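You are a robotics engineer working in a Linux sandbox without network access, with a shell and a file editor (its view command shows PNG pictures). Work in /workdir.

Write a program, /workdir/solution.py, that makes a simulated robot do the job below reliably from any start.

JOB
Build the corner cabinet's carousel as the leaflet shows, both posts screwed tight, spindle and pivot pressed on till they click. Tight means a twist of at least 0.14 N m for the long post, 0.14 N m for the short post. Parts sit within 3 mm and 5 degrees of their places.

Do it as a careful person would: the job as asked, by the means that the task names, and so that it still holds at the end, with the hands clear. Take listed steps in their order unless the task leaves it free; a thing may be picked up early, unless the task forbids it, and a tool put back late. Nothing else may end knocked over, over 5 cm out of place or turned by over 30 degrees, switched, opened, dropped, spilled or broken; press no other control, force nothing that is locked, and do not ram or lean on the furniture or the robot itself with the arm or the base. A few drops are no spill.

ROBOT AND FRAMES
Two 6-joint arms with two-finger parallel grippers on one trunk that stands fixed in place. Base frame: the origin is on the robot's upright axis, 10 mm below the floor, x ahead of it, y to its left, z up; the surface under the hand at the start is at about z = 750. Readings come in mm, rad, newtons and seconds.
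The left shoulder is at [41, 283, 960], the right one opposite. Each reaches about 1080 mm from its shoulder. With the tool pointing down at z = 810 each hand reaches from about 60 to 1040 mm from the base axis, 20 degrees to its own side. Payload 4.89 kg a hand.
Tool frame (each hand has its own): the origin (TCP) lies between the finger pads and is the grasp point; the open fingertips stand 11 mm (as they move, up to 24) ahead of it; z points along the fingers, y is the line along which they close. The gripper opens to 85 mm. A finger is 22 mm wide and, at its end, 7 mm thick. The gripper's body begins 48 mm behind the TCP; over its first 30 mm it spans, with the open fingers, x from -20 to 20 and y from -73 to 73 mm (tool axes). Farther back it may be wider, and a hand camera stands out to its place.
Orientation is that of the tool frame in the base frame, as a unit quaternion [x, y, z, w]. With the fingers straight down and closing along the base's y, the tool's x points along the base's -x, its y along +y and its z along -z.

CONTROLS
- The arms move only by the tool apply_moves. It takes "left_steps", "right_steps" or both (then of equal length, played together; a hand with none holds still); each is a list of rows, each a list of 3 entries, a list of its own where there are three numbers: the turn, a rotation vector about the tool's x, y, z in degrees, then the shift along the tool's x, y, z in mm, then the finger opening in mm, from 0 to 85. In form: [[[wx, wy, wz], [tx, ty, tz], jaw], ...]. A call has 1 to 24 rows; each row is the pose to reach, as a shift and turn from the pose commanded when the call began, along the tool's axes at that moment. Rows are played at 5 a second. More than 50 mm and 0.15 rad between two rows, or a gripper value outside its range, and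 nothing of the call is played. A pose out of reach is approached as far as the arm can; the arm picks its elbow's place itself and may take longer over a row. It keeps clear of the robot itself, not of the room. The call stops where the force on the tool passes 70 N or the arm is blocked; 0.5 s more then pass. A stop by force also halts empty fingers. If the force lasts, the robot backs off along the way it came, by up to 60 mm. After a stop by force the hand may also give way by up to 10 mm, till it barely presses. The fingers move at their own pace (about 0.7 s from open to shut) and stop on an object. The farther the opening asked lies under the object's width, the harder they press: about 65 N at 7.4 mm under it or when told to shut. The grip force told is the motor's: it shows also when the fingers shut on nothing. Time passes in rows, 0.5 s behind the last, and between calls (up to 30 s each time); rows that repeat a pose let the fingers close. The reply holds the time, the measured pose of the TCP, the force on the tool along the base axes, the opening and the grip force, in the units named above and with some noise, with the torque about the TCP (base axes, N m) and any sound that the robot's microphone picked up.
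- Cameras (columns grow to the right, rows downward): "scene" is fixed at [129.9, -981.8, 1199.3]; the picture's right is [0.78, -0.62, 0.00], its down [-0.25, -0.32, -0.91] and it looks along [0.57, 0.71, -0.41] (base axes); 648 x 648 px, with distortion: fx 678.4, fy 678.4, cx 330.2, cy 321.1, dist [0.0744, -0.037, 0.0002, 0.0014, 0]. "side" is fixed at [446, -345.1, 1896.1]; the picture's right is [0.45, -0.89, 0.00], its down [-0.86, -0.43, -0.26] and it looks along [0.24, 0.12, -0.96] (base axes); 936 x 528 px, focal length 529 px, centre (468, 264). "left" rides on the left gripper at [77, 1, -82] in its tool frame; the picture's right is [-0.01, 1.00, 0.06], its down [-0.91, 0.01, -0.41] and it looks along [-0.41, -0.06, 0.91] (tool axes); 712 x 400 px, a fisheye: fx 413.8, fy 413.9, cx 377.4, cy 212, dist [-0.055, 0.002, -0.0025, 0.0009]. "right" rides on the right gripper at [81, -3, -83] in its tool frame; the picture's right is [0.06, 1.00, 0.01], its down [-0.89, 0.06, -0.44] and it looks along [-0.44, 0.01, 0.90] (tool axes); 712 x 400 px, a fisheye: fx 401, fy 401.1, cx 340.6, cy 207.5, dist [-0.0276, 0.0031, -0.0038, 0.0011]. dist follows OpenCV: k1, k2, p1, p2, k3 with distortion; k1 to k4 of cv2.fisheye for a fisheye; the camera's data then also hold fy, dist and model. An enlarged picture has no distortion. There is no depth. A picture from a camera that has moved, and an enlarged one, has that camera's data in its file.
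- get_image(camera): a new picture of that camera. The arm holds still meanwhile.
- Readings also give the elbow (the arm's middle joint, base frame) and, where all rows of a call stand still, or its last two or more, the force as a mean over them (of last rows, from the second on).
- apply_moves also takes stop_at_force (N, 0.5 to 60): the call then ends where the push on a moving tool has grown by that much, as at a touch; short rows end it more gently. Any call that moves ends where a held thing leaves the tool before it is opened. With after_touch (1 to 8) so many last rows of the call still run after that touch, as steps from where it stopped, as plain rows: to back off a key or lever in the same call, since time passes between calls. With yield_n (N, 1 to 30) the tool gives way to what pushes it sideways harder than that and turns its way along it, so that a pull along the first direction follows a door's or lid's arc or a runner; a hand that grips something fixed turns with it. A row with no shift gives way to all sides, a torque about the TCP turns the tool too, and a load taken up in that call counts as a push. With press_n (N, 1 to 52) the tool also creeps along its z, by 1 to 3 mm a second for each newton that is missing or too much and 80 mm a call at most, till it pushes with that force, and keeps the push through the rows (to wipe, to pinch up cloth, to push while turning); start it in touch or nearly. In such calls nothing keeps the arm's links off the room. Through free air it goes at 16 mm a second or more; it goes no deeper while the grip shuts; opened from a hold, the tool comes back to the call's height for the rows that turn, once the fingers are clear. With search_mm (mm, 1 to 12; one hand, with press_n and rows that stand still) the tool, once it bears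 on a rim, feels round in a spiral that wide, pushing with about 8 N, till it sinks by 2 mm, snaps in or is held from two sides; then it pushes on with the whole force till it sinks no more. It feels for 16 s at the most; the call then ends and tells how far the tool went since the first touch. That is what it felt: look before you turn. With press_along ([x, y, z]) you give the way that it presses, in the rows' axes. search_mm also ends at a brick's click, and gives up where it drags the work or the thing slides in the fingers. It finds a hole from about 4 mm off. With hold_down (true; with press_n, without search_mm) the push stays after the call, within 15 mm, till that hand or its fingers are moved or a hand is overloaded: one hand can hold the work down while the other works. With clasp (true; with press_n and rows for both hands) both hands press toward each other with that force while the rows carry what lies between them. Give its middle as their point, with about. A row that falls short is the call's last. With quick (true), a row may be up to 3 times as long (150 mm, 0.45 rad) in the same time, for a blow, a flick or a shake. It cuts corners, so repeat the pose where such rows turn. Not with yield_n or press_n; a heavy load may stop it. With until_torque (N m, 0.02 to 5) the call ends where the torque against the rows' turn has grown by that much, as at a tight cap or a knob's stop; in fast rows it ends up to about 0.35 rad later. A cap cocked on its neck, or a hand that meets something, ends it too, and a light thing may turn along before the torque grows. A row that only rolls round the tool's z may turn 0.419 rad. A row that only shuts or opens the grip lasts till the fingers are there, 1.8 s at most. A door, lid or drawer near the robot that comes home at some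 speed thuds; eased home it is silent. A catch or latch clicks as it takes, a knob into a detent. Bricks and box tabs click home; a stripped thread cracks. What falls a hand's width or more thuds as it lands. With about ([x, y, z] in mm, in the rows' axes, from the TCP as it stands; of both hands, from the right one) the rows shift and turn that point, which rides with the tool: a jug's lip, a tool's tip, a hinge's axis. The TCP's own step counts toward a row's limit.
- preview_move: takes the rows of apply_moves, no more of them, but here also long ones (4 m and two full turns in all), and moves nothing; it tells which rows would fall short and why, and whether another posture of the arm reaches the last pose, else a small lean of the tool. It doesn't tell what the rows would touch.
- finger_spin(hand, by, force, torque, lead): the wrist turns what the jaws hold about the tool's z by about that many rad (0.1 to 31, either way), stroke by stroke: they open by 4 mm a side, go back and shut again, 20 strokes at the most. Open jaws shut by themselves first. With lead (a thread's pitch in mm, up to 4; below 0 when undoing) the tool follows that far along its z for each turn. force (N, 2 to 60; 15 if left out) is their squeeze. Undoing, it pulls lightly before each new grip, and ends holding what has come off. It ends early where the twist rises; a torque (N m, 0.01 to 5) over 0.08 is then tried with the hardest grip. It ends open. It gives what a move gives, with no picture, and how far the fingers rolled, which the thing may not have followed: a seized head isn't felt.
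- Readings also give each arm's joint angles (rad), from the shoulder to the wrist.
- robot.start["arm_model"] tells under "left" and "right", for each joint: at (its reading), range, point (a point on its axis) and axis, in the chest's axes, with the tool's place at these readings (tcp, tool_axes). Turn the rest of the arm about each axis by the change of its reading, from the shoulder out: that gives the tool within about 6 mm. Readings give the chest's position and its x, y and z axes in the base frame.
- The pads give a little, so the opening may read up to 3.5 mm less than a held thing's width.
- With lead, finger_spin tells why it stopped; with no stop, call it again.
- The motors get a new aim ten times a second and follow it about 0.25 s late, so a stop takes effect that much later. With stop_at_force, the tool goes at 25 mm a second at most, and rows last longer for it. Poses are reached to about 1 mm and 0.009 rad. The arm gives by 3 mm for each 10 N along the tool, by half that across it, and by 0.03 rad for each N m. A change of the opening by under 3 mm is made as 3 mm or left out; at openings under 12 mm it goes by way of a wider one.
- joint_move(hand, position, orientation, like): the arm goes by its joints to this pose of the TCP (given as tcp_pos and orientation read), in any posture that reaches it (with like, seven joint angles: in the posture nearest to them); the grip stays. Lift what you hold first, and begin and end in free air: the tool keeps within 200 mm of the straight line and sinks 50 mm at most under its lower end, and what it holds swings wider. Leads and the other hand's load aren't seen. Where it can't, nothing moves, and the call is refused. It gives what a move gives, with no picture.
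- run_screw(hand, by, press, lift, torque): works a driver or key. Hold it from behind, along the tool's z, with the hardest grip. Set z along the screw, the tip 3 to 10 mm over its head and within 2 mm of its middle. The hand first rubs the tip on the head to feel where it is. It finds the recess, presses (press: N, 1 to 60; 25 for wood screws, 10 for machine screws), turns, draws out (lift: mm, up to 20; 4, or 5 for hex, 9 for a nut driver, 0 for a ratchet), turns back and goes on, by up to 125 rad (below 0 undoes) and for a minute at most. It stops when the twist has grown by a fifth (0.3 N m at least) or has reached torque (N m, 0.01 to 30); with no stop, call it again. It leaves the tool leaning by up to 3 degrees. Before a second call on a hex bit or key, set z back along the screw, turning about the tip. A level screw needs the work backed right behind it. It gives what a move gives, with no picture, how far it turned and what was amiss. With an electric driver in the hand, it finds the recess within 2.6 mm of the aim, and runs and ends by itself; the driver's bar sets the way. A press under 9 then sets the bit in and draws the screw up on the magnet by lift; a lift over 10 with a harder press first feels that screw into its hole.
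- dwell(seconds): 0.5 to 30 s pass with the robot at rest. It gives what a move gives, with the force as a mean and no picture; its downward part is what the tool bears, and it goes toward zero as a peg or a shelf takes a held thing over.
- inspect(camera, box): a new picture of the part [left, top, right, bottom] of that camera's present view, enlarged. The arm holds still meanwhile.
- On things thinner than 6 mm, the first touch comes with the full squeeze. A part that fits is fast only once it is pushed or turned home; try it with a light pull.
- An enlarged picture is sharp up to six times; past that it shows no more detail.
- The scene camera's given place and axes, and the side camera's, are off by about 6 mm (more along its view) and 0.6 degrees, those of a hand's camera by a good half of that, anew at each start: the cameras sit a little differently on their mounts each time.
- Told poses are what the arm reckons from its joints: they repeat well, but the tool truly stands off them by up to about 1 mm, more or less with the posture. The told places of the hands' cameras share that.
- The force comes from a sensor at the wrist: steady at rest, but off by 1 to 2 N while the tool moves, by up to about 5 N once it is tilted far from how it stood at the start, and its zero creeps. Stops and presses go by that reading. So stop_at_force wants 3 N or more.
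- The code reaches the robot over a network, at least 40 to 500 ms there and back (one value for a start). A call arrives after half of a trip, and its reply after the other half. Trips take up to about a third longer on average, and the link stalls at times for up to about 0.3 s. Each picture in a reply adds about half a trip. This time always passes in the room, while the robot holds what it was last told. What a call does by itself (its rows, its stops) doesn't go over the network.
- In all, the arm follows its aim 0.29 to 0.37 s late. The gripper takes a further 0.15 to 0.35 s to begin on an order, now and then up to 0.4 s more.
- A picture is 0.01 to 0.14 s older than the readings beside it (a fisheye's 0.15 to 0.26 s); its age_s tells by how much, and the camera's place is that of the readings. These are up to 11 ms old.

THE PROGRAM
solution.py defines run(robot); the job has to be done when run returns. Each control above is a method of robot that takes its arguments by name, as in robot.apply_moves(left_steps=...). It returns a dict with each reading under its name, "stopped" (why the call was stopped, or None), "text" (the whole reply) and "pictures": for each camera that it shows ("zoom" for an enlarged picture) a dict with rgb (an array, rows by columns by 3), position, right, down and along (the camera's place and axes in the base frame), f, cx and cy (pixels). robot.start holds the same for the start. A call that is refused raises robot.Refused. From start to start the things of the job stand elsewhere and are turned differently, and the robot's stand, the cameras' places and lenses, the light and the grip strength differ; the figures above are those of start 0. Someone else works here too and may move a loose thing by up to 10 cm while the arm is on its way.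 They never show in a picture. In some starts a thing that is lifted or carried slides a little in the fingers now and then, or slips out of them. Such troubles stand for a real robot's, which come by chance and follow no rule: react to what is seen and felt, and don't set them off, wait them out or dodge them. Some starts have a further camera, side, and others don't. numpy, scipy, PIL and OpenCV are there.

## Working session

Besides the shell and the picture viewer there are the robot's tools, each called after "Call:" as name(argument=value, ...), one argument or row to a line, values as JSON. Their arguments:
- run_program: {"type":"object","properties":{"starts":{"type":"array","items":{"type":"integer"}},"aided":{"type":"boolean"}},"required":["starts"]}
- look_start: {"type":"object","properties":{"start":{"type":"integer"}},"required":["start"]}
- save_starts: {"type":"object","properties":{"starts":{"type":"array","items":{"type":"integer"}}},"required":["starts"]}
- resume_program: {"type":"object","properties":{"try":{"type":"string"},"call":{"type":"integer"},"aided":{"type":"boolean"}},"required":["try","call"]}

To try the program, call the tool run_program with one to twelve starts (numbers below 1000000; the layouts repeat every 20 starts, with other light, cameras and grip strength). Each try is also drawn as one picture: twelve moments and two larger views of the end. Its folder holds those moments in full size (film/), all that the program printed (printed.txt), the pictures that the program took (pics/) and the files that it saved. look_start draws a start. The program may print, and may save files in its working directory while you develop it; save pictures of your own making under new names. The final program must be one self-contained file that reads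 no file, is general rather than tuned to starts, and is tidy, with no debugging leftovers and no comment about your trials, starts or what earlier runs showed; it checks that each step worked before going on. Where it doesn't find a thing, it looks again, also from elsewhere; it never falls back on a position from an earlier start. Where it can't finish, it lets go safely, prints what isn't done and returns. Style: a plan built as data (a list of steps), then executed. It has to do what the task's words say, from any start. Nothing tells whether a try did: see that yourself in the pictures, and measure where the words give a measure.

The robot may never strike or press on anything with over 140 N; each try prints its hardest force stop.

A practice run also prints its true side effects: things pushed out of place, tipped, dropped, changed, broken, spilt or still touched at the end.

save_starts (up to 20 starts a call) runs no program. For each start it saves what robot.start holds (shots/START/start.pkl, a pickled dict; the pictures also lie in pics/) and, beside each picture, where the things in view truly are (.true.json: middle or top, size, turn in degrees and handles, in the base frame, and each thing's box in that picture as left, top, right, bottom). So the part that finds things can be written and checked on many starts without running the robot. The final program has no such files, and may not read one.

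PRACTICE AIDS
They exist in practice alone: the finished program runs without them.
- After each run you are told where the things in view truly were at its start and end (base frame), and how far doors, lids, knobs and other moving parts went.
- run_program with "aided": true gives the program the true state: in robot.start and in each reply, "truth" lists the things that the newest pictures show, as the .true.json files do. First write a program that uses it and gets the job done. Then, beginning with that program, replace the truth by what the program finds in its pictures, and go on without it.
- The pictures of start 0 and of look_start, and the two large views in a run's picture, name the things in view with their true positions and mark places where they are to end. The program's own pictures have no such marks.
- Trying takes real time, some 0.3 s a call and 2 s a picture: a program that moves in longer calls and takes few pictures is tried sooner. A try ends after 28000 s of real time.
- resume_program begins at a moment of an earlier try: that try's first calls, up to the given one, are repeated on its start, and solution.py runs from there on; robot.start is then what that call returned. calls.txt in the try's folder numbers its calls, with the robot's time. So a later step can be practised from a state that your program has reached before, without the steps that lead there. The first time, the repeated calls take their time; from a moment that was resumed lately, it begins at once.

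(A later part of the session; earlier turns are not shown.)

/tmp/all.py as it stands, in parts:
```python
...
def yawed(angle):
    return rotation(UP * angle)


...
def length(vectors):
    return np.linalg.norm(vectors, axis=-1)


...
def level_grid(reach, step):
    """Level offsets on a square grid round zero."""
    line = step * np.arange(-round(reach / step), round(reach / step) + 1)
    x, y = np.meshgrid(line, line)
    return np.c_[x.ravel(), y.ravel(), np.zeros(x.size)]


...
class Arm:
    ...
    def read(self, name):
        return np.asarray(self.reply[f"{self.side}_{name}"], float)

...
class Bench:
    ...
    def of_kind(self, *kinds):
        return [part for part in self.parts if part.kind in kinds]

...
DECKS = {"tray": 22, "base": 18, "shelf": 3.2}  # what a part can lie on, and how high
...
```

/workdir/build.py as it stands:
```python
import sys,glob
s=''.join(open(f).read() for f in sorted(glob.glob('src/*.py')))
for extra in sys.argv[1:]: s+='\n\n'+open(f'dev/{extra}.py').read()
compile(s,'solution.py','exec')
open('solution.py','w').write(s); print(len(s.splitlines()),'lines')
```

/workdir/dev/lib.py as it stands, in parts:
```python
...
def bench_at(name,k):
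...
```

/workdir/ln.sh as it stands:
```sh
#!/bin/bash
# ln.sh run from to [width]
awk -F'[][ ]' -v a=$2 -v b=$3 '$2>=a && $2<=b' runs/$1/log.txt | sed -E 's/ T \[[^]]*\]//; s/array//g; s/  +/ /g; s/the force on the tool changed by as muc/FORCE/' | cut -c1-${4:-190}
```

```bash
cd /workdir && cat src/f_grasps.py; cat dev/t25.py
```

```text
# ------------------------------------------------------------------ grasps

@dataclass(frozen=True)
class Grip:
    """How a kind of part is held while upright."""
    width: float
    tip: float  # height of the fingers' lowest corner above the part's foot
    depth: float  # from the fingertips to where the part's axis crosses the pads
    tilts: tuple  # of the tool, the best first


GRIPS = {
    "long post": Grip(25, 136, 14, (0, 15, 30, 45)),
    "short post": Grip(25, 52, 14, (0, 15, 30, 45)),
    "sleeve": Grip(34, 72, 14, (0, 15, 30, 45)),
    "bearing": Grip(52, 1.2, 9, (0, 20, 40)),
    "lock ring": Grip(62, 1.5, 9, (0, 20, 40)),
    "shelf": Grip(48.8, 9, 13, (40,)),
    "divider": Grip(4, 30, 12, (0, 12, -12, 24, -24, 36)),
    "spindle": Grip(23, 19, 13, (0, 20, 40)),
    "pivot": Grip(42, 8, 11, (0, 20, 40)),
}
COLUMN = ("base", "long post", "short post", "spindle")  # what the other parts go onto
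HOVER = 14.0  # a part waits this high over what it goes onto
DROP = 7.0  # a part may be let go this high over its seat
BACK_OFF = 40.0  # the hand comes and goes this far along its fingers


def width_of(part):
    return GRIPS[part.kind].width * part.scale


def backed_off(pose, times=1):
    return pose.shifted(-times * BACK_OFF * pose.rot[:, 2])


def column(bench):
    return [part for part in bench.built if part.kind in COLUMN][-1]


def mount_for(bench, kind):
    """The built part that a kind of part goes onto."""
    return [part for part in bench.built if part.kind == "shelf"][-1] if kind == "divider" else column(bench)


def hover_height(bench, seat):
    return mount_for(bench, seat.kind).top[2] + HOVER - seat.pos[2]


def top_grasps(part, grip):
    """Ways to hold a part from its top: how awkward each is, the tool's pose and the width held."""
    width = width_of(part)
    yaws = {"divider": (0, 180), "shelf": (45, 135, 225, 315)}.get(part.kind, range(0, 360, 12))
    for yaw, tilt in itertools.product(yaws, grip.tilts):
        rot = attitude(yaw, tilt)
        contact = UP * (grip.tip * part.scale + np.abs(rot[2]) @ (11, 0, grip.depth))
        pose = Pose(contact - rot[:, 2] * (fingertip(width) - grip.depth), rot)
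        yield 4 * abs(tilt), pose.carried(ORIGIN, part), width


def edge_grasps(part):
    """The same for a divider on its face: at either end, between its shoulder and its bottom edge."""
    face, width = rotation((-90 * np.sign(part.rot[2, 1]), 0, 0)), 36 * part.scale
    for end, yaw in itertools.product((1, -1), (0, 180)):
        rot = face @ attitude(yaw, 0)
        contact = np.array([end * (43 * part.scale + 11), 0, width / 2])
        yield 150, Pose(contact - rot[:, 2] * (fingertip(width) - 1.2), rot).carried(ORIGIN, part), width


def side_grasps(part):
    """The same for a round part on its side: across it, with the tool leaning along it, or end to end."""
    grip, width, span = GRIPS[part.kind], width_of(part), part.shape.height * part.scale
    depths = (0, width / 2 - 1.5), (30, 5.0)  # of the pads' lowest corner under the part's axis
    tilts = 0, 15, -15, 25, -25, 35, -35, 45, -45, 55, -55
    for yaw, tilt, (cost, depth), share in itertools.product((0, 180), tilts, depths, (0, -0.12, -0.24, 0.1)):
        rot = attitude(heading(part.rot[:, 2]) + yaw, tilt)
        sin, _, cos = np.abs(rot[2])
        inward = min(11, depth / 2 / max(sin, 0.01))
        contact = (np.sign(tilt) * (11 - inward), 0, fingertip(width) - (depth - inward * sin) / cos)
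        place = part.at(grip.tip + grip.depth + share * part.shape.height)
        if not cost or abs(tilt) < 20:
            yield cost + abs(tilt) / 4 + 100 * abs(share), Pose(place - rot @ contact, rot), width
    for yaw in (90, -90) if span < 68 and not part.askew else ():
        rot = attitude(heading(part.rot[:, 2]) + yaw, 0)
        yield 150, Pose(part.middle + UP * (fingertip(span) - 7), rot), span


def grasps(part):
    """All the ways to hold a part, as it rests, from above."""
    grip, rise = GRIPS[part.kind], part.rot[2, 2]
    ways = list(top_grasps(part, grip))
    if part.kind == "divider":
        ways += edge_grasps(part) if abs(part.rot[2, 1]) > 0.5 else []
    elif rise < -0.8:
        ways += top_grasps(part.moved(turn=180 * part.rot[:, 0]), replace(grip, tip=1, tilts=(45, -45)))
    elif rise < 0.8:
        ways += side_grasps(part)
    return [(cost, pose, width) for cost, pose, width in ways if pose.rot[2, 2] < -0.5]


def cheapest(options, surcharge):
    """The least total cost and its option, among pairs of base cost and option.

    surcharge gives an option's further cost, which is slow to reckon, and what to keep of it.
    """
    best = np.inf, None
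    for cost, option in sorted(options, key=lambda pair: pair[0]):
        if cost >= best[0]:
            break
        more, result = surcharge(option)
        if cost + more < best[0]:
            best = cost + more, result
    return best


def crowding(bench, arm, pose, opening, lift, ignore=()):
    """The cost of working at pose, backing off from it and rising by lift; infinite where that can't be done."""
    if bench.room(arm, pose, opening, ignore=ignore, bare=True) < 0.2:
        return np.inf
    poses = [backed_off(pose), *(pose.shifted(UP * height) for height in spaced(10, lift, 50))]
    room = min(bench.room(arm, other, opening, ignore=ignore, bare=True) for other in poses)
    snug = bench.room(arm, pose, min(WIDEST, opening + 4), ignore=ignore, bare=True) < 0.2
    stretched = arm.links(poses[-1].shifted(40 * unit(pose.pos - arm.shoulder))) is None
    return np.inf if room < 0.2 else 14 * max(0.0, 8 - room) + 60 * snug + 20 * stretched


def best_seat(bench, arm, load, seats, ignore=()):
    """The cost of putting a load into the handiest of the seats, and that seat."""
    opening = width_of(load) + 8
    liked = 50 if load.kind.endswith("post") else 0  # leaves room to start the thread
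    options = []
    for seat in seats:
        pose = ORIGIN.carried(load, seat)
        if pose.rot[2, 2] < -0.4:
            options.append((abs(arm.roll(pose) - liked) / 2 + 60 * (1 + pose.rot[2, 2]), (pose, seat)))

    def surcharge(option):
        pose, seat = option
        if bench.room(arm, pose.shifted(UP * (DROP - 2)), width_of(load), ignore, bare=True) < 0:
            return np.inf, None
        return crowding(bench, arm, pose, opening, max(0, hover_height(bench, seat)) + 20, ignore), seat

    return cheapest(options, surcharge)


def plan_grasp(bench, arm, part, seats):
    """The best pose, opening and width for arm to take the part and put it into one of the seats, or None."""
    known = {}

    def surcharge(option):
        pose, opening, _ = option
        load = part.carried(pose, ORIGIN)
        key = tuple(np.append(load.pos, 100 * load.rot[:, 0 if part.shape.period else 2:]).round())
        if key not in known and bench.room(arm, pose, opening, [part]) > 0:
            known[key] = best_seat(bench, arm, load, seats, [part])[0]
        if known.get(key, np.inf) == np.inf:
            return np.inf, None
        return known[key] + crowding(bench, arm, pose, opening, part.sunk + 45, [part]) + bench.misgivings(pose), option

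    options = [(cost + abs(arm.roll(pose)) / 2 + extra, (pose, max(width + gap, 15), width))
               for cost, pose, width in grasps(part) for gap, extra in ((11, 0), (5, 25))]
    return cheapest(options, surcharge)[1]


def set_down(part, place):
    """The part, turned as it is, resting on the bench at place."""
    return replace(part.shifted(place - np.append(part.middle[:2], part.skin[:, 2].min())), sunk=0.0)


def stopovers(bench, arm, part, seats):
    """Where arm may bring a part that lies awkwardly, so that it can be taken anew and put into one of the seats.

    A divider is held out to the other hand; other parts are laid on a vacant stretch of the bench.
    """
    if part.kind == "divider":
        place, lean = (arm.shoulder[0] + 480, 0, bench.level + 370), rotation((45 * np.sign(arm.shoulder[1]), 0, 0))
        return [bench.model(part.kind, place, lean @ yawed(turn)) for turn in (0, 180)]
    if part.rot[2, 2] < 0.8:
        part = replace(part, rot=rotation((88 if part.kind == "pivot" else 90, 0, 0)))
    places = []
    for place, turn in itertools.product(bench.vacant(part), range(0, 360, 30)):
        laid = set_down(part.moved(turn=UP * turn), place)
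        grasp = plan_grasp(bench, arm, laid, seats)
        if grasp and abs(arm.roll(grasp[0])) < 100:
            places += [laid.moved(turn=spin * laid.rot[:, 2]) for spin in range(0, 360, 6)]
    return places


def touching(point, rot):
    """The tool pose with these axes at which the lowest edge of the shut fingertips is at point."""
    return Pose(point - rot @ (-11 * np.sign(round(rot[2, 0], 2)), 0, fingertip(0)), rot)


def pushes(arm, part, way):
    """Tool poses from which the shut fingers push a part along way, with how awkward each is."""
    across, skin = np.cross(UP, way), part.skin - part.middle
    low, high = skin[:, 2].min(), skin[:, 2].max()
    topple = part.kind == "divider" and part.upturned  # on its head it can't be grasped anywhere
    for tip, side, tilt in itertools.product(np.linspace(low + 1, high - 2.5, 4), (90, -90), (0, 25, -25)):
        met = skin[(skin[:, 2] > tip) & (np.abs(skin @ across) < 13)]
        if len(met):
            point = part.middle + way * ((met @ way).min() - 13) + UP * tip
            pose = touching(point, attitude(heading(way) + side, tilt))
            cost = 4 * (high - tip) + 300 * abs(way @ part.rot[:, 0]) if topple else (tip - low) / 2
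            yield 20 + cost + abs(tilt) + abs(arm.roll(pose)) / 20, pose


def drags(arm, part):
    """The same for dragging it with the fingertips pressed on a level spot of it."""
    spots = np.vstack([part.skin, part.world(part.shape.patches)])
    level = (part.distance(spots[:, None] + level_grid(3, 3) - 2 * UP) < 0).all(1) & (part.distance(spots + 3 * UP) > 2)
    spots, rolls = spots[level][::1 + level.sum() // 12], part.shape.period is None and abs(part.rot[2, 2]) < 0.9
    for spot, turn, tilt in itertools.product(spots, range(-135, 136, 45), (0, 20, -20, 40, -40)):
        pose = touching(spot, attitude(arm.bearing(spot) + turn, tilt))
        yield 80 * rolls + (length(spot - part.middle) + abs(tilt)) / 2 + abs(turn) / 20, pose


def hemming(bench, part, shift):
    """How much of the part, once shifted, would be too close to other things for the hand to take it."""
    probes = np.array([yawed(turn)[:, 0] * gap + UP * height for turn in range(0, 360, 45)
                       for gap, height in ((1, 3), (8, 3), (20, 3), (30, 55), (45, 130), (60, 215))])
    points = part.marks + shift + probes[:, None]
    return np.any([other.distance(points) < 0 for other in bench.besides(part)], (0, 2)).mean()


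def plan_nudge(bench, arm, part):
    """The poses from and to which the shut fingers move a part into the open, and whether they drag it; or None."""
    inland = np.mean([other.pos for other in [*bench.of_kind("tray"), bench.built[0]]] + bench.clearings, axis=0)
    holds = [(cost, pose, True) for cost, pose in drags(arm, part) if bench.room(arm, pose, 0, [part]) > 1]
    options = []
    for turn, stroke in itertools.product(range(0, 360, 15), (25, 50, 100)):
        shift = stroke * yawed(heading(part.rot[:, np.abs(part.rot[2]).argmin()]) + turn)[:, 0]
        outlook = (400 * hemming(bench, part, shift) + 200 * hemming(bench, part, shift / 2) + stroke / 3
                   + max(150, length(part.middle + shift - inland)) / 5)
        for cost, start, drag in holds + [(*push, False) for push in pushes(arm, part, unit(shift))]:
            options.append((outlook + cost + bench.misgivings(start), (start, start.shifted(shift), drag)))

    def surcharge(option):
        start, end, _ = option
        clear = all(bench.room(arm, pose, 0, [part]) > 0.5
                    for pose in [end, start, backed_off(end), backed_off(start), *sweep(start, end, 8)])
        return 0 if clear and bench.room(arm, start.shifted(2 * UP), 0) > 0.2 else np.inf, option

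    return cheapest(options, surcharge)[1]
exec(open('/workdir/dev/lib.py').read())
for name,k,kind,src,n0 in (('019_start102',14,'divider',(836,-151,741),576),('019_start104',3,'divider',(818,100,741),299),('019_start101',5,'divider',(920,-236,741),343),('017_start43',6,'divider',(840,-263,741),280),('017_start63',0,'long post',(827,274,741),101),('017_start47',14,'divider',(780,-70,741),542)):
    r=Run(name); b=bench_at(name,k); b.loose.remove(min(b.loose,key=lambda p:length(p.pos-src)))
    I=[i for i,m in enumerate(r.meta) if m['n']<=n0][-2:]; V=[r.view(i,b.parts) for i in I]
    p=take_stock(b,V,kind,1,3)[0]; b.loose.append(p); seats=seats_for(b,PLAN[k]); print(name,p.middle.round(),p.rot[2])
    for a in b.arms:
        for nm,f in (('direct',lambda:plan_grasp(b,a,p,seats)),('stop',lambda:plan_grasp(b,a,p,stopovers(b,a,p,seats))),('push',lambda:plan_nudge(b,a,p))):
            t=time.time(); g=f()
            if g or nm=='push': print('  ',a.side,nm,'%.1fs'%(time.time()-t),g and (g[0].pos.round(),angles(g[0]).round(),round(a.roll(g[0])),(g[1].pos-g[0].pos).round() if nm=='push' else 0,g[2]))
```

```bash
cd /workdir && cat > /tmp/t38.py <<'EOF'
exec(open('/workdir/dev/lib.py').read())
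for name,k in (('025_start132',9),('025_start135',15),('025_start130',3)):
    b=bench_at(name,k); near=np.append(b.built[0].pos[:2],b.level+30)
    haunts = np.vstack([near, *b.clearings, *(part.marks for part in b.of_kind(*DECKS))])
    spots = near + level_grid(880, 220) @ yawed(b.forward).T
    spots = sorted(spots[cdist(spots[:, :2], haunts[:, :2]).min(1) < 160], key=lambda spot: length(spot - near))
    print(len(spots),[tuple(((s-near)@yawed(b.forward))[:2].round().tolist()) for s in spots])
    print([(p.kind,((p.pos-near)@yawed(b.forward))[:2].round().tolist()) for p in b.fixtures],[((c-near)@yawed(b.forward))[:2].round().tolist() for c in b.clearings])
EOF
python3 /tmp/t38.py; cat dev/drops.py; cat dev/drops.txt; cat tr2.sh; awk 'length>120 {print FILENAME": "FNR}' src/*.py
```

```text
18 [(0.0, 0.0), (-220.0, -0.0), (220.0, 0.0), (0.0, -220.0), (0.0, 220.0), (-220.0, -220.0), (220.0, -220.0), (220.0, 220.0), (440.0, 0.0), (-0.0, -440.0), (0.0, 440.0), (220.0, -440.0), (-220.0, -440.0), (440.0, -220.0), (440.0, 220.0), (220.0, 440.0), (440.0, -440.0), (440.0, 440.0)]
[('leaflet', [470.0, -13.0]), ('tray', [305.0, -250.0]), ('tray', [291.0, 247.0])] [[-10.0, 297.0], [-10.0, -352.0]]
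16 [(0.0, 0.0), (-220.0, -0.0), (0.0, 220.0), (-0.0, -220.0), (220.0, 0.0), (220.0, -220.0), (220.0, 220.0), (0.0, -440.0), (-0.0, 440.0), (440.0, 0.0), (440.0, -220.0), (220.0, -440.0), (220.0, 440.0), (440.0, 220.0), (440.0, 440.0), (440.0, -440.0)]
[('leaflet', [436.0, 69.0]), ('tray', [258.0, -206.0]), ('tray', [252.0, 293.0])] [[-50.0, 409.0], [-50.0, -330.0]]
18 [(0.0, 0.0), (0.0, -220.0), (-0.0, 220.0), (-220.0, -0.0), (220.0, 0.0), (-220.0, -220.0), (220.0, -220.0), (220.0, 220.0), (0.0, -440.0), (-0.0, 440.0), (440.0, 0.0), (440.0, -220.0), (440.0, 220.0), (-220.0, -440.0), (220.0, -440.0), (220.0, 440.0), (440.0, 440.0), (440.0, -440.0)]
[('leaflet', [448.0, 77.0]), ('tray', [257.0, -203.0]), ('tray', [278.0, 294.0])] [[-31.0, 348.0], [-31.0, -339.0]]
# ---- dev: forced drops
_travel=Bench.travel; _take2=take; _D=dict(armed=False,done=set())
_P=eval(open('/workdir/dev/drops.txt').read())
def take(bench,arm,part,seats):
    if 'rng' not in _D: _D['rng']=np.random.default_rng(int(abs(bench.level*1000+bench.scale*1e6)))
    _take2(bench,arm,part,seats); k=len(bench.built)
    _D['armed']=k not in _D['done'] and _D['rng'].random()<_P.get(part.kind,_P['*']); _D['done'].add(k)
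def travel(self,arm,goal,jaw=None):
    if _D['armed'] and arm.load is not None:
        _D['armed']=False; poses=self.route(arm,goal,True); n=max(1,int(len(poses)*_D['rng'].uniform(0.15,0.7)))
        arm.glide(poses[:n]); log('DROP',arm.load.kind,arm.held.pos.round())
        arm.play(poses[n:n+1]*2,arm.opening+8); arm.play([arm.aim]*5,0)
    _travel(self,arm,goal,jaw)
Bench.travel=travel
_glances=Bench.glances
def glances(self,*a):
    k=len(self.built); _D[k]=_D.get(k,0)+1
    if _D[k]>20: raise RuntimeError('too many glances')
    return _glances(self,*a)
Bench.glances=glances
{'*':0.2,'divider':0.35,'shelf':0.1,'long post':0.6,'pivot':0.7,'sleeve':0.5,'short post':0.4}
#!/bin/bash
# compact trouble list
for d in runs/$1*; do echo "== $d $(tail -1 $d/printed.txt | cut -c1-60)"; awk '/STEP/{if($4!=k){k=$4;s=$4" "$5;p=0}} /DROP|TROUBLE|OTHER|Error/{if(!p){printf "\n  %s:",s;p=1}; l=$0; sub(/^[^]]*\] /,"",l); gsub(/TROUBLE (the )?/,"",l); gsub(/.* is not where it was/,"miss",l); gsub(/  +/," ",l); if(l!=last||$1!=ln) printf " %s] %s;",$1,substr(l,1,60); last=l; ln=$1}' $d/log.txt | sed 1d; echo; done
```

```bash
cd /workdir && echo "{'*':0.12,'divider':0.35,'shelf':0.1,'long post':0.2,'pivot':0.3,'sleeve':0.2,'short post':0.2}" > dev/drops.txt && python3 build.py hooks drops
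```

```text
2192 lines
```

Call:
run_program(
  starts=[115,116,117,118],
  aided=true,
)

```text
start 115: the program ran to its end; ended at 2220 s after 877 calls; force stops 0; side effects: none; picture: runs/026_start115/film.png
truly, at the start (base frame, mm): carousel base middle [473.0, -206.0, 766.0], turned -73.0 degrees; thrust bearing middle [738.0, 78.0, 771.0], turned 73.0 degrees; carousel shelf middle [515.0, 204.0, 763.0], turned -103.0 degrees; shelf divider middle [725.0, -120.0, 775.0], turned 158.0 degrees; shelf divider middle [740.0, -83.0, 775.0], turned 158.0 degrees; shelf divider middle [755.0, -47.0, 775.0], turned 159.0 degrees; shelf divider middle [770.0, -10.0, 775.0], turned 158.0 degrees; lock ring middle [831.0, 59.0, 772.0], turned -18.0 degrees; spacer sleeve middle [802.0, 183.0, 799.0], turned -61.0 degrees; thrust bearing middle [611.0, -488.0, 771.0], turned -8.0 degrees; carousel shelf middle [353.0, -517.0, 763.0], turned -96.0 degrees; shelf divider middle [696.0, -308.0, 775.0], turned 174.0 degrees; shelf divider middle [692.0, -347.0, 775.0], turned 174.0 degrees; shelf divider middle [688.0, -386.0, 775.0], turned 174.0 degrees; shelf divider middle [683.0, -426.0, 775.0], turned 174.0 degrees; lock ring middle [726.0, -506.0, 772.0], turned 57.0 degrees
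truly, at the end (base frame, mm): carousel base middle [473.0, -205.0, 766.0], turned -75.0 degrees; thrust bearing middle [473.0, -205.0, 950.0], turned 42.0 degrees; carousel shelf middle [473.0, -205.0, 976.0], turned -164.0 degrees; shelf divider middle [450.0, -125.0, 986.0], turned -74.0 degrees; shelf divider middle [555.0, -181.0, 986.0], turned -164.0 degrees; shelf divider middle [393.0, -229.0, 986.0], turned -164.0 degrees; shelf divider middle [496.0, -286.0, 986.0], turned -74.0 degrees; lock ring middle [473.0, -205.0, 1003.0], turned -42.0 degrees; spacer sleeve middle [474.0, -206.0, 892.0], turned -90.0 degrees; thrust bearing middle [472.0, -205.0, 781.0], turned 23.0 degrees; carousel shelf middle [473.0, -206.0, 807.0], turned 15.0 degrees; shelf divider middle [495.0, -287.0, 817.0], turned -75.0 degrees; shelf divider middle [392.0, -228.0, 817.0], turned -165.0 degrees; shelf divider middle [553.0, -184.0, 817.0], turned -165.0 degrees; shelf divider middle [451.0, -125.0, 817.0], turned 105.0 degrees; lock ring middle [473.0, -204.0, 834.0], turned 43.0 degrees
The carousel is built.

start 116: the program ran to its end; ended at 841 s after 257 calls; force stops 0; side effects: none; picture: runs/026_start116/film.png
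truly, at the start (base frame, mm): carousel base middle [418.0, -96.0, 759.0], turned 79.0 degrees; thrust bearing middle [627.0, 188.0, 763.0], turned 109.0 degrees; carousel shelf middle [431.0, 187.0, 756.0], turned -11.0 degrees; shelf divider middle [695.0, -6.0, 767.0], turned -177.0 degrees; shelf divider middle [693.0, 33.0, 767.0], turned -177.0 degrees; shelf divider middle [691.0, 71.0, 767.0], turned -177.0 degrees; shelf divider middle [689.0, 110.0, 767.0], turned -177.0 degrees; lock ring middle [724.0, 204.0, 764.0], turned -17.0 degrees; spacer sleeve middle [637.0, 293.0, 790.0], turned -47.0 degrees; thrust bearing middle [673.0, -366.0, 763.0], turned -103.0 degrees; carousel shelf middle [434.0, -529.0, 756.0], turned -48.0 degrees; shelf divider middle [712.0, -203.0, 767.0], turned -178.0 degrees; shelf divider middle [713.0, -241.0, 767.0], turned -178.0 degrees; shelf divider middle [715.0, -279.0, 767.0], turned -178.0 degrees; shelf divider middle [716.0, -318.0, 767.0], turned -178.0 degrees; lock ring middle [772.0, -378.0, 764.0], turned 162.0 degrees
truly, at the end (base frame, mm): carousel base middle [417.0, -98.0, 759.0], turned 79.0 degrees; thrust bearing middle [703.0, 321.0, 763.0], turned 157.0 degrees; carousel shelf middle [431.0, 187.0, 756.0], turned -11.0 degrees; shelf divider middle [695.0, -6.0, 767.0], turned -177.0 degrees; shelf divider middle [693.0, 33.0, 767.0], turned -177.0 degrees; shelf divider middle [691.0, 71.0, 767.0], turned -177.0 degrees; shelf divider middle [689.0, 110.0, 767.0], turned -177.0 degrees; lock ring middle [724.0, 204.0, 764.0], turned -17.0 degrees; spacer sleeve middle [637.0, 294.0, 790.0], turned -44.0 degrees; thrust bearing middle [673.0, -366.0, 763.0], turned -103.0 degrees; carousel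 shelf middle [434.0, -529.0, 756.0], turned -48.0 degrees; shelf divider middle [712.0, -203.0, 767.0], turned -178.0 degrees; shelf divider middle [713.0, -241.0, 767.0], turned -178.0 degrees; shelf divider middle [715.0, -279.0, 767.0], turned -178.0 degrees; shelf divider middle [716.0, -318.0, 767.0], turned -178.0 degrees; lock ring middle [772.0, -378.0, 764.0], turned 162.0 degrees
Stopped: the long post is not where it was. Not fitted: long post, bearing, shelf, divider, divider, divider, divider, lock ring, sleeve, short post, bearing, shelf, divider, divider, divider, divider, lock ring, spindle, pivot.

start 117: the program ran to its end; ended at 2599 s after 772 calls; force stops 0; side effects: carousel spindle on the floor; carousel divider5 was dropped, not set down; picture: runs/026_start117/film.png
truly, at the start (base frame, mm): carousel base middle [662.0, -82.0, 753.0], turned -82.0 degrees; thrust bearing middle [821.0, 257.0, 757.0], turned -143.0 degrees; carousel shelf middle [545.0, 235.0, 750.0], turned 34.0 degrees; shelf divider middle [831.0, 101.0, 761.0], turned 173.0 degrees; shelf divider middle [836.0, 137.0, 761.0], turned 173.0 degrees; shelf divider middle [840.0, 173.0, 761.0], turned 173.0 degrees; shelf divider middle [845.0, 210.0, 761.0], turned 173.0 degrees; lock ring middle [897.0, 274.0, 758.0], turned -10.0 degrees; spacer sleeve middle [829.0, 390.0, 783.0], turned 176.0 degrees; thrust bearing middle [898.0, -313.0, 757.0], turned 20.0 degrees; carousel shelf middle [715.0, -383.0, 750.0], turned -63.0 degrees; shelf divider middle [890.0, -130.0, 761.0], turned -161.0 degrees; shelf divider middle [901.0, -164.0, 761.0], turned -161.0 degrees; shelf divider middle [913.0, -199.0, 761.0], turned -161.0 degrees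; shelf divider middle [924.0, -234.0, 761.0], turned -161.0 degrees; lock ring middle [968.0, -275.0, 758.0], turned -87.0 degrees
truly, at the end (base frame, mm): carousel base middle [661.0, -80.0, 753.0], turned -83.0 degrees; thrust bearing middle [661.0, -79.0, 766.0], turned -120.0 degrees; carousel shelf middle [662.0, -79.0, 790.0], turned 8.0 degrees; shelf divider middle [830.0, 96.0, 761.0], turned 173.0 degrees; shelf divider middle [739.0, -68.0, 800.0], turned 8.0 degrees; shelf divider middle [584.0, -91.0, 800.0], turned -171.0 degrees; shelf divider middle [650.0, -2.0, 800.0], turned -82.0 degrees; lock ring middle [897.0, 269.0, 758.0], turned -10.0 degrees; spacer sleeve middle [662.0, -80.0, 869.0], turned 140.0 degrees; thrust bearing middle [898.0, -313.0, 757.0], turned 20.0 degrees; carousel shelf middle [715.0, -383.0, 750.0], turned -63.0 degrees; shelf divider middle [890.0, -129.0, 769.0], turned -161.0 degrees; shelf divider middle [673.0, -156.0, 800.0], turned -82.0 degrees; shelf divider middle [913.0, -199.0, 761.0], turned -162.0 degrees; shelf divider middle [924.0, -234.0, 761.0], turned -162.0 degrees; lock ring middle [661.0, -80.0, 815.0], turned -4.0 degrees
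failed

start 118: the program ran to its end; ended at 1730 s after 738 calls; force stops 0; side effects: none; picture: runs/026_start118/film.png
truly, at the start (base frame, mm): carousel base middle [444.0, 61.0, 768.0], turned -70.0 degrees; thrust bearing middle [641.0, 386.0, 772.0], turned 98.0 degrees; carousel shelf middle [396.0, 348.0, 765.0], turned -101.0 degrees; shelf divider middle [687.0, 187.0, 776.0], turned -180.0 degrees; shelf divider middle [687.0, 224.0, 776.0], turned -180.0 degrees; shelf divider middle [687.0, 260.0, 776.0], turned -180.0 degrees; shelf divider middle [686.0, 297.0, 776.0], turned -180.0 degrees; lock ring middle [730.0, 367.0, 773.0], turned 11.0 degrees; spacer sleeve middle [647.0, 474.0, 798.0], turned -7.0 degrees; thrust bearing middle [758.0, -184.0, 772.0], turned 129.0 degrees; carousel shelf middle [529.0, -249.0, 765.0], turned -78.0 degrees; shelf divider middle [777.0, -7.0, 776.0], turned -170.0 degrees; shelf divider middle [783.0, -43.0, 776.0], turned -170.0 degrees; shelf divider middle [789.0, -79.0, 776.0], turned -170.0 degrees; shelf divider middle [795.0, -116.0, 776.0], turned -170.0 degrees; lock ring middle [847.0, -163.0, 773.0], turned 131.0 degrees
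truly, at the end (base frame, mm): carousel base middle [444.0, 61.0, 768.0], turned -70.0 degrees; thrust bearing middle [443.0, 61.0, 782.0], turned 58.0 degrees; carousel shelf middle [445.0, 61.0, 806.0], turned 110.0 degrees; shelf divider middle [516.0, 89.0, 971.0], turned -159.0 degrees; shelf divider middle [417.0, 134.0, 971.0], turned 111.0 degrees; shelf divider middle [519.0, 88.0, 815.0], turned 20.0 degrees; shelf divider middle [418.0, 134.0, 815.0], turned 110.0 degrees; lock ring middle [445.0, 61.0, 831.0], turned -28.0 degrees; spacer sleeve middle [444.0, 61.0, 885.0], turned -61.0 degrees; thrust bearing middle [444.0, 61.0, 938.0], turned 150.0 degrees; carousel shelf middle [444.0, 61.0, 962.0], turned 21.0 degrees; shelf divider middle [472.0, -11.0, 971.0], turned -69.0 degrees; shelf divider middle [371.0, 34.0, 971.0], turned -159.0 degrees; shelf divider middle [472.0, -13.0, 815.0], turned -70.0 degrees; shelf divider middle [370.0, 34.0, 815.0], turned -160.0 degrees; lock ring middle [444.0, 61.0, 987.0], turned -178.0 degrees
The carousel is built.
```

```bash
cd /workdir; ./tr2.sh 026; tail -5 runs/026_start117/printed.txt
```

```text
== runs/026_start115 The carousel is built.
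  : [85] long post doesn't go in; [96] OTHER long post [0.8] d [-0.2 -0.2 2.6] r [ 0.1 -0.1 0. ] SL;
  1 bearing: [157] DROP bearing [ 611. -488. 1002.]; [159] miss; [189] OTHER bearing [0.84] d [-1.6 1.1 0.7] r [ 0.5 -1.1 0. ] err ;
  3 divider: [240] DROP divider [ 553. -172. 860.]; [242] miss; [282] OTHER divider [0.78] d [ 2.5 -1.5 3.7] r [ 0. -0.4 -0.2] err;
  5 divider: [329] DROP divider [ 474. -224. 1050.]; [331] miss; [349] miss; [392] OTHER divider [0.68] d [0.3 0.9 1.7] r [ 0.4 -0.1 -0.3] err ;
  10 bearing: [554] miss;
  15 divider: [710] DROP divider [ 733. -56. 1021.]; [712] miss; [754] OTHER divider [0.78] d [ 1.3 -1.1 -0.5] r [ 0.4 0.1 -0.1] er;
  16 lock: [775] DROP lock ring [ 693. 11. 1074.]; [777] miss;
== runs/026_start116 Stopped: the long post is not where it was. Not fitted: long
  : [76] DROP long post [661. 223. 814.]; [88] long post can't be made out in the fingers; [98] long post can't be made out in the fingers; [108] long post can't be made out in the fingers; [112] long post can't be put in as it is held; [116] miss; [139] miss; [157] miss; [175] miss; [193] miss; [211] miss; [229] miss; [247] miss;
== runs/026_start117 failed
  3 divider: [197] miss; [218] DROP divider [844. 209. 840.]; [220] miss; [262] OTHER divider [0.82] d [ 0.7 -0.1 0.2] r [ 0.3 0. -0.2] err ;
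  4 divider: [284] DROP divider [839. 173. 841.]; [286] miss; [305] miss; [332] miss; [373] OTHER divider [0.87] d [ 0. -0.9 -1. ] r [-0.2 0.5 -0.3] err;
  6 divider: [422] DROP divider [ 890. -130. 891.]; [424] miss; [433] miss; [442] miss; [451] miss; [460] miss; [551] no divider was found;
  9 short: [644] DROP short post [ 900. -328. 972.]; [646] miss; [675] miss; [709] miss; [713] miss; [744] no short post was found; [754] miss; [768] miss; [772] miss; if]  if _D[k]>20: raise RuntimeError('too many glances'); RuntimeError:] RuntimeError: too many glances;
== runs/026_start118 The carousel is built.
  3 divider: [197] DROP divider [661. 281. 857.]; [199] miss; [241] OTHER divider [0.8] d [-0.3 1.8 2.1] r [-0.4 -0.1 0.6] err [;
  5 divider: [290] DROP divider [ 796. -115. 857.]; [292] miss;
  13 divider: [563] DROP divider [687. 185. 983.]; [565] miss;
failed
```

View /workdir/runs/026_start116/film.png

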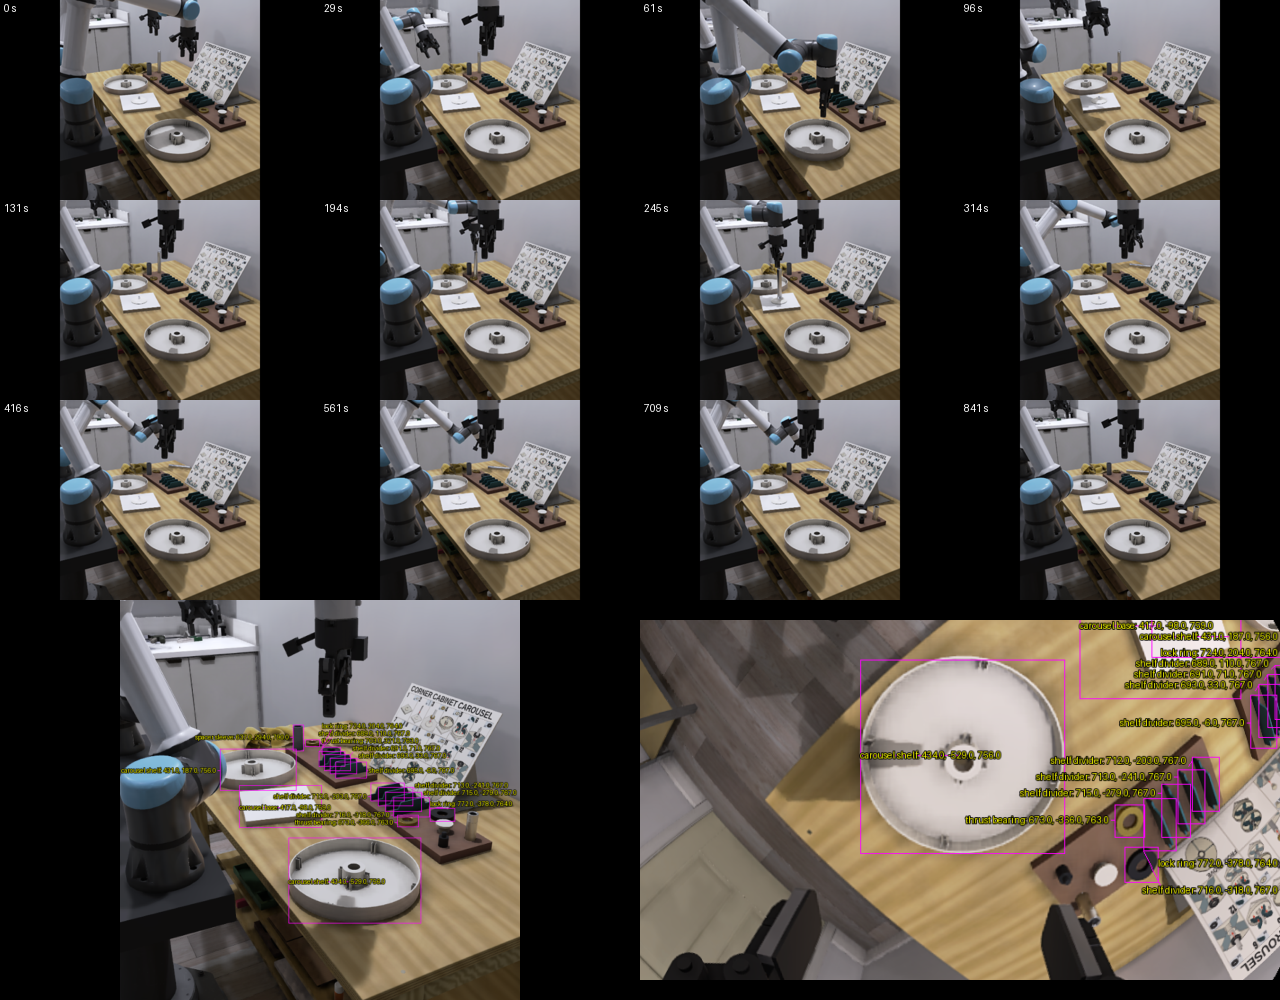

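```bash
cd /workdir && ./ln.sh 026_start116 68 160 150 | cut -c1-150 | head -110
```

```text
[68 174] PIN long post [0.89 0.72] [717.7 297.3 739.1] d [ 0.2 -0.4 0.5] r [-0. -0. 0.] 
[68 174] GRASP left roll -1 tilt 0 o 36 0.0s
[69 177] l 2 [ 667.73 290.76 1015.04] [ 1.2 36.1 0. ] F [-0.4 0.6 0.8] o 36.7 0.0 
[70 179] l 6 [717.55 296.96 940.92] [0.2 0.1 0.2] F [-0.4 0. 0.9] o 36.7 0.0 
[71 179] PIN long post [0.77] [718. 297.5 738.9] d [ 0.2 0.2 -0.1] r [-0. -0. -0.] 
[72 182] l 9 {'stop_at_force': 6} [717.95 297.16 900.82] [0.2 0.2 0.2] F [-0.4 0.9 0. ] o 36.7 0.0 
[73 184] l 2 [717.95 297.16 900.72] [0.2 0.2 0.2] F [-0.5 0.8 0.3] o 25.4 63.5 
[74 186] l 3 [717.95 297.06 910.52] [0.2 0.2 0.2] F [ 0. 0.7 -2.3] o 25.4 64.1 
[75 187] l 3 [717.85 297.16 931.02] [0.2 0.2 0.2] F [ 0.1 -0.2 -2.4] o 25.4 63.9 
[76 189] l 6 [661.72 223.25 975.22] [-5.5 0.1 0.2] F [-0.5 0.7 -1.6] o 25.4 63.6 
[76 189] DROP long post [661. 223. 814.]
[77 191] l 2 [642.81 199.55 974.62] [-7.8 0.1 0.1] F [-0.3 1.1 0.1] o 33.9 0.4 
[78 194] l 5 [642.81 199.45 974.72] [-7.8 0.1 -0. ] F [-0.2 0.7 0.1] o 9.8 63.3 
[79 197] l 13 [418.27 -94.61 975.02] [-30.9 0.2 0.6] F [1.2 1.5 0.2] o 9.8 63.6 
[81 200] l 6 [418.47 -94.71 975.52] [4. 0.3 0.2] F [0.3 0.8 0.2] o 9.8 63.4 
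[82 200] PIN base [0.85 0.85] [416.5 -97.6 734.4] d [-1.9 -2.4 -0.1] r [-0. 0. 0.] err [-0.5 0.4 -1.3] yaw -0.0 tilt 0
[83 200] HELD long post [0.25, 0.3] d [0. 0. 0.] r [0. 0. 0.] SLID
[84 206] r 17 [ 294.09 -163.1 1093.43] [26. 25.1 -0.1] F [ 0.2 -0.7 -1.2] o 85.0 0.1 
[86 210] r 10 [ 413.95 -236.82 1094.05] [86.2 25. -0.2] F [-0.8 0.3 -1.4] o 85.0 0.0 
[88 215] r 21 [ 390.39 -525.25 1135.12] [-40.5 0.1 0.1] F [-0.4 -0.3 -0.6] o 85.0 0.0 
[88 215] TROUBLE the long post can't be made out in the fingers
[88 215] STEP 0 long post cpu 62
[89 218] l 6 [416.77 -97.01 974.82] [-30.9 0.4 0.2] F [ 0.4 0.7 -0.2] o 9.8 63.7 
[91 221] l 6 [416.27 -97.61 974.82] [4.2 0.1 0.2] F [ 0.1 1.1 -0.3] o 9.8 63.7 
[92 221] PIN base [0.86 0.9 ] [416.2 -97.8 734.6] d [-0.3 -0.2 0.1] r [0. 0. 0.] err [-0.8 0.2 -1.1] yaw -0.0 tilt 0
[93 221] HELD long post [0.28, 0.29] d [0. 0. 0.] r [0. 0. 0.] SLID
[94 227] r 17 [ 292.89 -164.6 1093.43] [26. 25. -0.] F [-0.1 -0.9 -1.7] o 85.0 0.2 
[96 232] r 16 [ 412.85 -237.52 1092.25] [85.9 25.3 0.3] F [ 0.2 -0.1 -0.3] o 85.0 0.1 
[98 238] r 21 [ 389.59 -525.35 1135.52] [-40.2 0.2 0.1] F [0. 0.4 0. ] o 85.0 0.1 
[98 238] TROUBLE the long post can't be made out in the fingers
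[98 238] STEP 0 long post cpu 63
[99 241] l 6 [415.97 -97.21 974.72] [39. 0.2 0. ] F [-0.4 1.1 0.9] o 9.8 64.0 
[101 243] l 6 [415.57 -97.51 975.02] [4.2 0.1 0.3] F [-0.2 0.8 0.4] o 9.8 64.0 
[102 243] PIN base [0.89 0.9 ] [416.3 -97.8 734.4] d [ 0.1 0. -0.2] r [ 0. 0. -0.] err [-0.7 0.2 -1.3] yaw -0.0 tilt 0
[103 243] HELD long post [0.33, 0.29] d [0. 0. 0.] r [0. 0. 0.] SLID
[104 250] r 17 [ 292.99 -164.6 1093.43] [26.2 24.9 0. ] F [-0.3 -0.5 -1.4] o 85.0 0.1 
[106 254] r 15 [ 412.25 -237.82 1093.15] [86.1 25.1 -0.2] F [ 0.3 -0.1 -0.6] o 85.0 0.1 
[108 260] r 21 [ 389.29 -525.65 1135.22] [-40.3 0.2 -0. ] F [-0.6 0.6 0. ] o 85.0 0.1 
[108 260] TROUBLE the long post can't be made out in the fingers
[108 260] STEP 0 long post cpu 65
[109 266] l 19 [722.95 295.76 972.82] [0.2 2.9 0.2] F [ 1. -3.6 58.5] o 9.8 63.4 
[110 267] l 24 {'stop_at_force': 6} [723.95 296.16 970.82] [0.1 2.9 0.2] F [-0.8 -0.1 0.7] o 9.8 63.6 FORCE 
[111 268] l 2 [724.05 296.06 971.92] [0.1 3.1 0.2] F [-0.4 0.3 0.2] o 18.3 0.1 
[112 270] l 3 [ 722.05 296.16 1011.22] [0.2 3.1 0.2] F [-1. 0.9 0.3] o 18.3 0.1 
[112 270] TROUBLE the long post can't be put in as it is held
[112 270] STEP 0 long post cpu 65
[113 271] l 2 [ 743.85 292.56 1023.62] [ 1.1 0. -0.2] F [-0.9 0.8 0.6] o 18.3 0.1 
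[115 274] l 6 [ 667.83 291.36 1015.74] [ 1.1 36.3 -0.2] F [-0.6 0.5 1. ] o 18.3 0.1 
[116 274] PIN long post [0.18 0.19] [726. 300.2 738.3] d [ 8.3 2.9 -0.8] r [0. 0. 0.] 
[116 274] TROUBLE the long post is not where it was
[117 277] l 2 [ 668.03 291.36 1015.64] [ 1.1 36.3 -0.2] F [-0.6 0.4 0.7] o 85.0 0.1 
[118 280] l 7 [ 642.29 141.55 1107.92] [-12.4 0. -0.1] F [-0.2 0. -0.6] o 85.0 0.0 
[120 284] l 10 [ 442.87 185.56 1013.74] [-12.6 36.2 0.1] F [-1.4 0.7 1.1] o 85.0 0.0 
[121 284] PIN tray [0.88 0.8 ] [686.4 145.5 734.4] d [ 0.7 0.1 -0. ] r [0. 0. 0.] 
[122 286] l 2 [ 443.07 185.56 1013.94] [-12.6 36.2 0.1] F [-1.3 0.3 1.1] o 85.0 0.1 
[123 289] l 11 [ 676.65 283.86 1126.42] [ 1. -0.1 -0.1] F [-0.6 -0.2 -0.6] o 85.0 0.1 
[125 293] l 10 [ 472.32 280.46 1033.24] [ 0.9 36.1 -0. ] F [-1.7 0.3 0.9] o 85.0 0.1 
[126 293] STOCK long post [0.67] next 0.35 16s [(([952., 400., 748.]), 'LYING')]
[127 314] l 16 [911.27 388.36 916.83] [ 7.4 18.1 0. ] F [-1.4 0. 0.3] o 85.0 0.0 
[129 317] l 6 [829.25 377.56 868.75] [ 7.2 49.9 0.3] F [-1.2 0.8 1.5] o 85.0 0.1 
[130 317] PIN long post [0.72 0.66] [882.4 463.4 747.9] d [-0.8 -0.6 -0. ] r [-0. -0. -0.] 
[130 317] PIN long post [0.57 0.56] [1020.9 335.1 747.8] d [-0.6 -0.8 -0.1] r [-0. -0. -0.] 
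[130 317] STEP 0 long post cpu 88
[131 329] l 6 [910.67 387.36 916.33] [ 7.4 18.1 0. ] F [-1. 0.2 0.5] o 85.0 0.1 
[133 332] l 6 [828.24 376.96 869.15] [ 7.5 49.8 -0.4] F [-2. 0.7 0.3] o 85.0 0.1 
[134 332] PIN long post [0.76 0.72] [883.6 463.3 747.3] d [ 1.2 -0.1 -0.6] r [ 0. 0. -0.] 
[134 332] PIN long post [0.54 0.57] [1021.5 335.1 747.4] d [ 0.9 -0.1 -0.5] r [-0. -0. -0.1] 
[135 343] l 2 [828.24 376.56 868.45] [ 7.5 49.8 -0.4] F [-1.8 0.3 0.9] o 0.0 46.5 
[136 346] l 8 [950.49 441.17 799.52] [2.2 0. 0.2] F [-1.3 1.3 -0.6] o 0.0 46.1 
[137 348] l 10 {'stop_at_force': 5} [950.89 441.57 759.52] [2.2 0. 0.2] F [-1.3 0.8 0.5] o 0.0 46.8 
[138 350] l 7 {'stop_at_force': 3.5} [952.48 416.67 760.02] [2.2 0.1 0.2] F [-1.1 1.5 0.5] o 0.0 46.5 
[139 352] l 5 [952.48 416.37 799.72] [2.2 0.1 0.2] F [-0.1 1.2 -0.8] o 0.0 46.1 
[139 352] TROUBLE the long post is not where it was
[140 355] l 2 [952.38 416.37 799.92] [2.2 0.1 0.2] F [ 0.2 1.3 -0.6] o 84.6 0.0 
[141 357] l 9 [ 846.19 442.27 1126.72] [12.4 0. -0.1] F [-1.5 0.2 0.8] o 84.6 0.1 
[143 361] l 10 [ 646.17 398.57 1033.14] [12.4 35.8 -0.2] F [-1.2 0.5 1.1] o 84.6 0.0 
[144 361] STOCK long post [0.67] next 0.42 23s [(([937., 383., 748.]), 'LYING')]
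[145 387] l 11 [949.87 377.46 921.02] [6.4 0.1 0.2] F [-0.8 0.5 0. ] o 84.6 0.1 
[147 390] l 6 [846.55 365.56 895.44] [ 6.3 36. 0.3] F [-0.9 0.5 1.2] o 84.6 0.0 
[148 390] PIN long post [0.67 0.68] [868. 446.8 747.5] d [-0.2 -0.2 -0.3] r [0. 0. 0.] 
[148 390] PIN long post [0.48 0.54] [1005.8 318.9 747.7] d [-0.6 -0. -0.2] r [-0. -0. -0.] 
[148 390] STEP 0 long post cpu 128
[149 402] l 6 [949.47 377.66 920.92] [ 6.5 0.1 -0.3] F [-0.4 1. 1.1] o 84.6 0.0 
[151 404] l 6 [846.15 366.16 894.74] [ 6.5 35.8 -0.1] F [-1.6 0.5 0.8] o 84.6 0.0 
[152 404] PIN long post [0.61 0.69] [868. 446.8 747.8] d [-0.1 -0. 0.2] r [ 0. 0. -0.] 
[152 404] PIN long post [0.5 0.48] [1006.2 318.5 748. ] d [-0.2 -0.2 0.5] r [ 0. 0. -0.] 
[153 416] l 2 [846.35 366.06 894.64] [ 6.5 35.7 -0.1] F [-1.6 0.4 0.9] o 0.0 49.0 
[154 418] l 6 [935.29 425.57 799.92] [ 2.2 0.1 -0.2] F [-0.5 1.2 0.3] o 0.0 48.9 
[155 421] l 10 {'stop_at_force': 5} [935.69 425.57 760.92] [ 2.2 0.2 -0.2] F [-1.1 1. 0.7] o 0.0 49.4 
[156 423] l 7 {'stop_at_force': 3.5} [937.28 400.17 760.82] [ 2.2 0.2 -0.2] F [-1.1 0.8 1. ] o 0.0 48.9 
[157 425] l 5 [937.08 400.27 800.42] [ 2.2 0.2 -0.2] F [-0.7 0. 0.6] o 0.0 48.3 
[157 425] TROUBLE the long post is not where it was
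[158 428] l 2 [936.68 400.07 800.52] [2.2 0. 0.1] F [-0.6 0.7 0.8] o 85.0 0.0 
[159 430] l 9 [ 830.79 425.87 1126.82] [11.4 -0.1 -0. ] F [-0.3 0.9 0.4] o 85.0 0.0 
```

```bash
cd /workdir && ./ln.sh 026_start117 420 470 170 | grep -v '\] [lr] ' | head -40; ./ln.sh 026_start117 640 780 170 | grep -v '\] [lr] ' | head -70
```

```text
[422 1073] DROP divider [ 890. -130. 891.]
[424 1076] TROUBLE the divider is not where it was
[429 1084] STOCK divider [0.57] next 0.31 32s [(([ 892., -129., 775.]), 'up')]
[433 1121] TROUBLE the divider is not where it was
[438 1130] STOCK divider [0.52] next 0.33 32s [(([ 890., -130., 776.]), 'up')]
[442 1167] TROUBLE the divider is not where it was
[447 1178] STOCK divider [0.71] next 0.00 1s [(([ 889., -128., 759.]), 'up')]
[451 1187] TROUBLE the divider is not where it was
[456 1195] STOCK divider [0.73] next 0.00 1s [(([ 899., -135., 759.]), 'up')]
[460 1202] TROUBLE the divider is not where it was
[466 1219] STOCK divider [] next 0.39 36s []
[644 1746] DROP short post [ 900. -328. 972.]
[646 1750] TROUBLE the short post is not where it was
[651 1758] STOCK short post [] next 0.37 130s []
[656 1794] STOCK short post [] next 0.37 121s []
[661 1833] STOCK short post [] next 0.41 146s []
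[666 1873] STOCK short post [] next 0.45 92s []
[671 1912] STOCK short post [np.float64(0.47)] next 0.35 129s [(([661., 20., 785.]), 'LYING')]
[675 1952] TROUBLE the short post is not where it was
[680 1966] STOCK short post [] next 0.32 153s []
[685 2005] STOCK short post [] next 0.49 155s []
[690 2044] STOCK short post [] next 0.39 163s []
[695 2084] STOCK short post [] next 0.45 79s []
[700 2123] STOCK short post [] next 0.37 148s []
[705 2163] STOCK short post [np.float64(0.55), 0.66, 0.56, 0.46] next 0.35 132s [(([ 292., -591., 742.]), 'LYING'), (([ 292., -627., 742.]), 'LYING')]
[709 2201] TROUBLE the short post is not where it was
[713 2211] TROUBLE the short post is not where it was
[719 2227] STOCK short post [] next 0.44 142s []
[724 2266] STOCK short post [] next 0.41 98s []
[729 2305] STOCK short post [] next 0.45 168s []
[734 2344] STOCK short post [] next 0.39 128s []
[739 2382] STOCK short post [] next 0.40 141s []
[744 2422] STOCK short post [] next 0.31 135s []
[744 2422] TROUBLE no short post was found
[744 2422] STEP 9 short post cpu 2826
[750 2465] STOCK short post [np.float64(0.48)] next 0.38 153s [(([572., -77., 785.]), 'LYING')]
[754 2502] TROUBLE the short post is not where it was
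[759 2514] STOCK short post [] next 0.44 154s []
[764 2552] STOCK short post [0.62, 0.48] next 0.45 160s [(([ 305., -330., 742.]), 'LYING'), (([ 371., -386., 742.]), 'LYING')]
[768 2590] TROUBLE the short post is not where it was
[772 2598] TROUBLE the short post is not where it was
[772 2598] Traceback (most recent call last):
```

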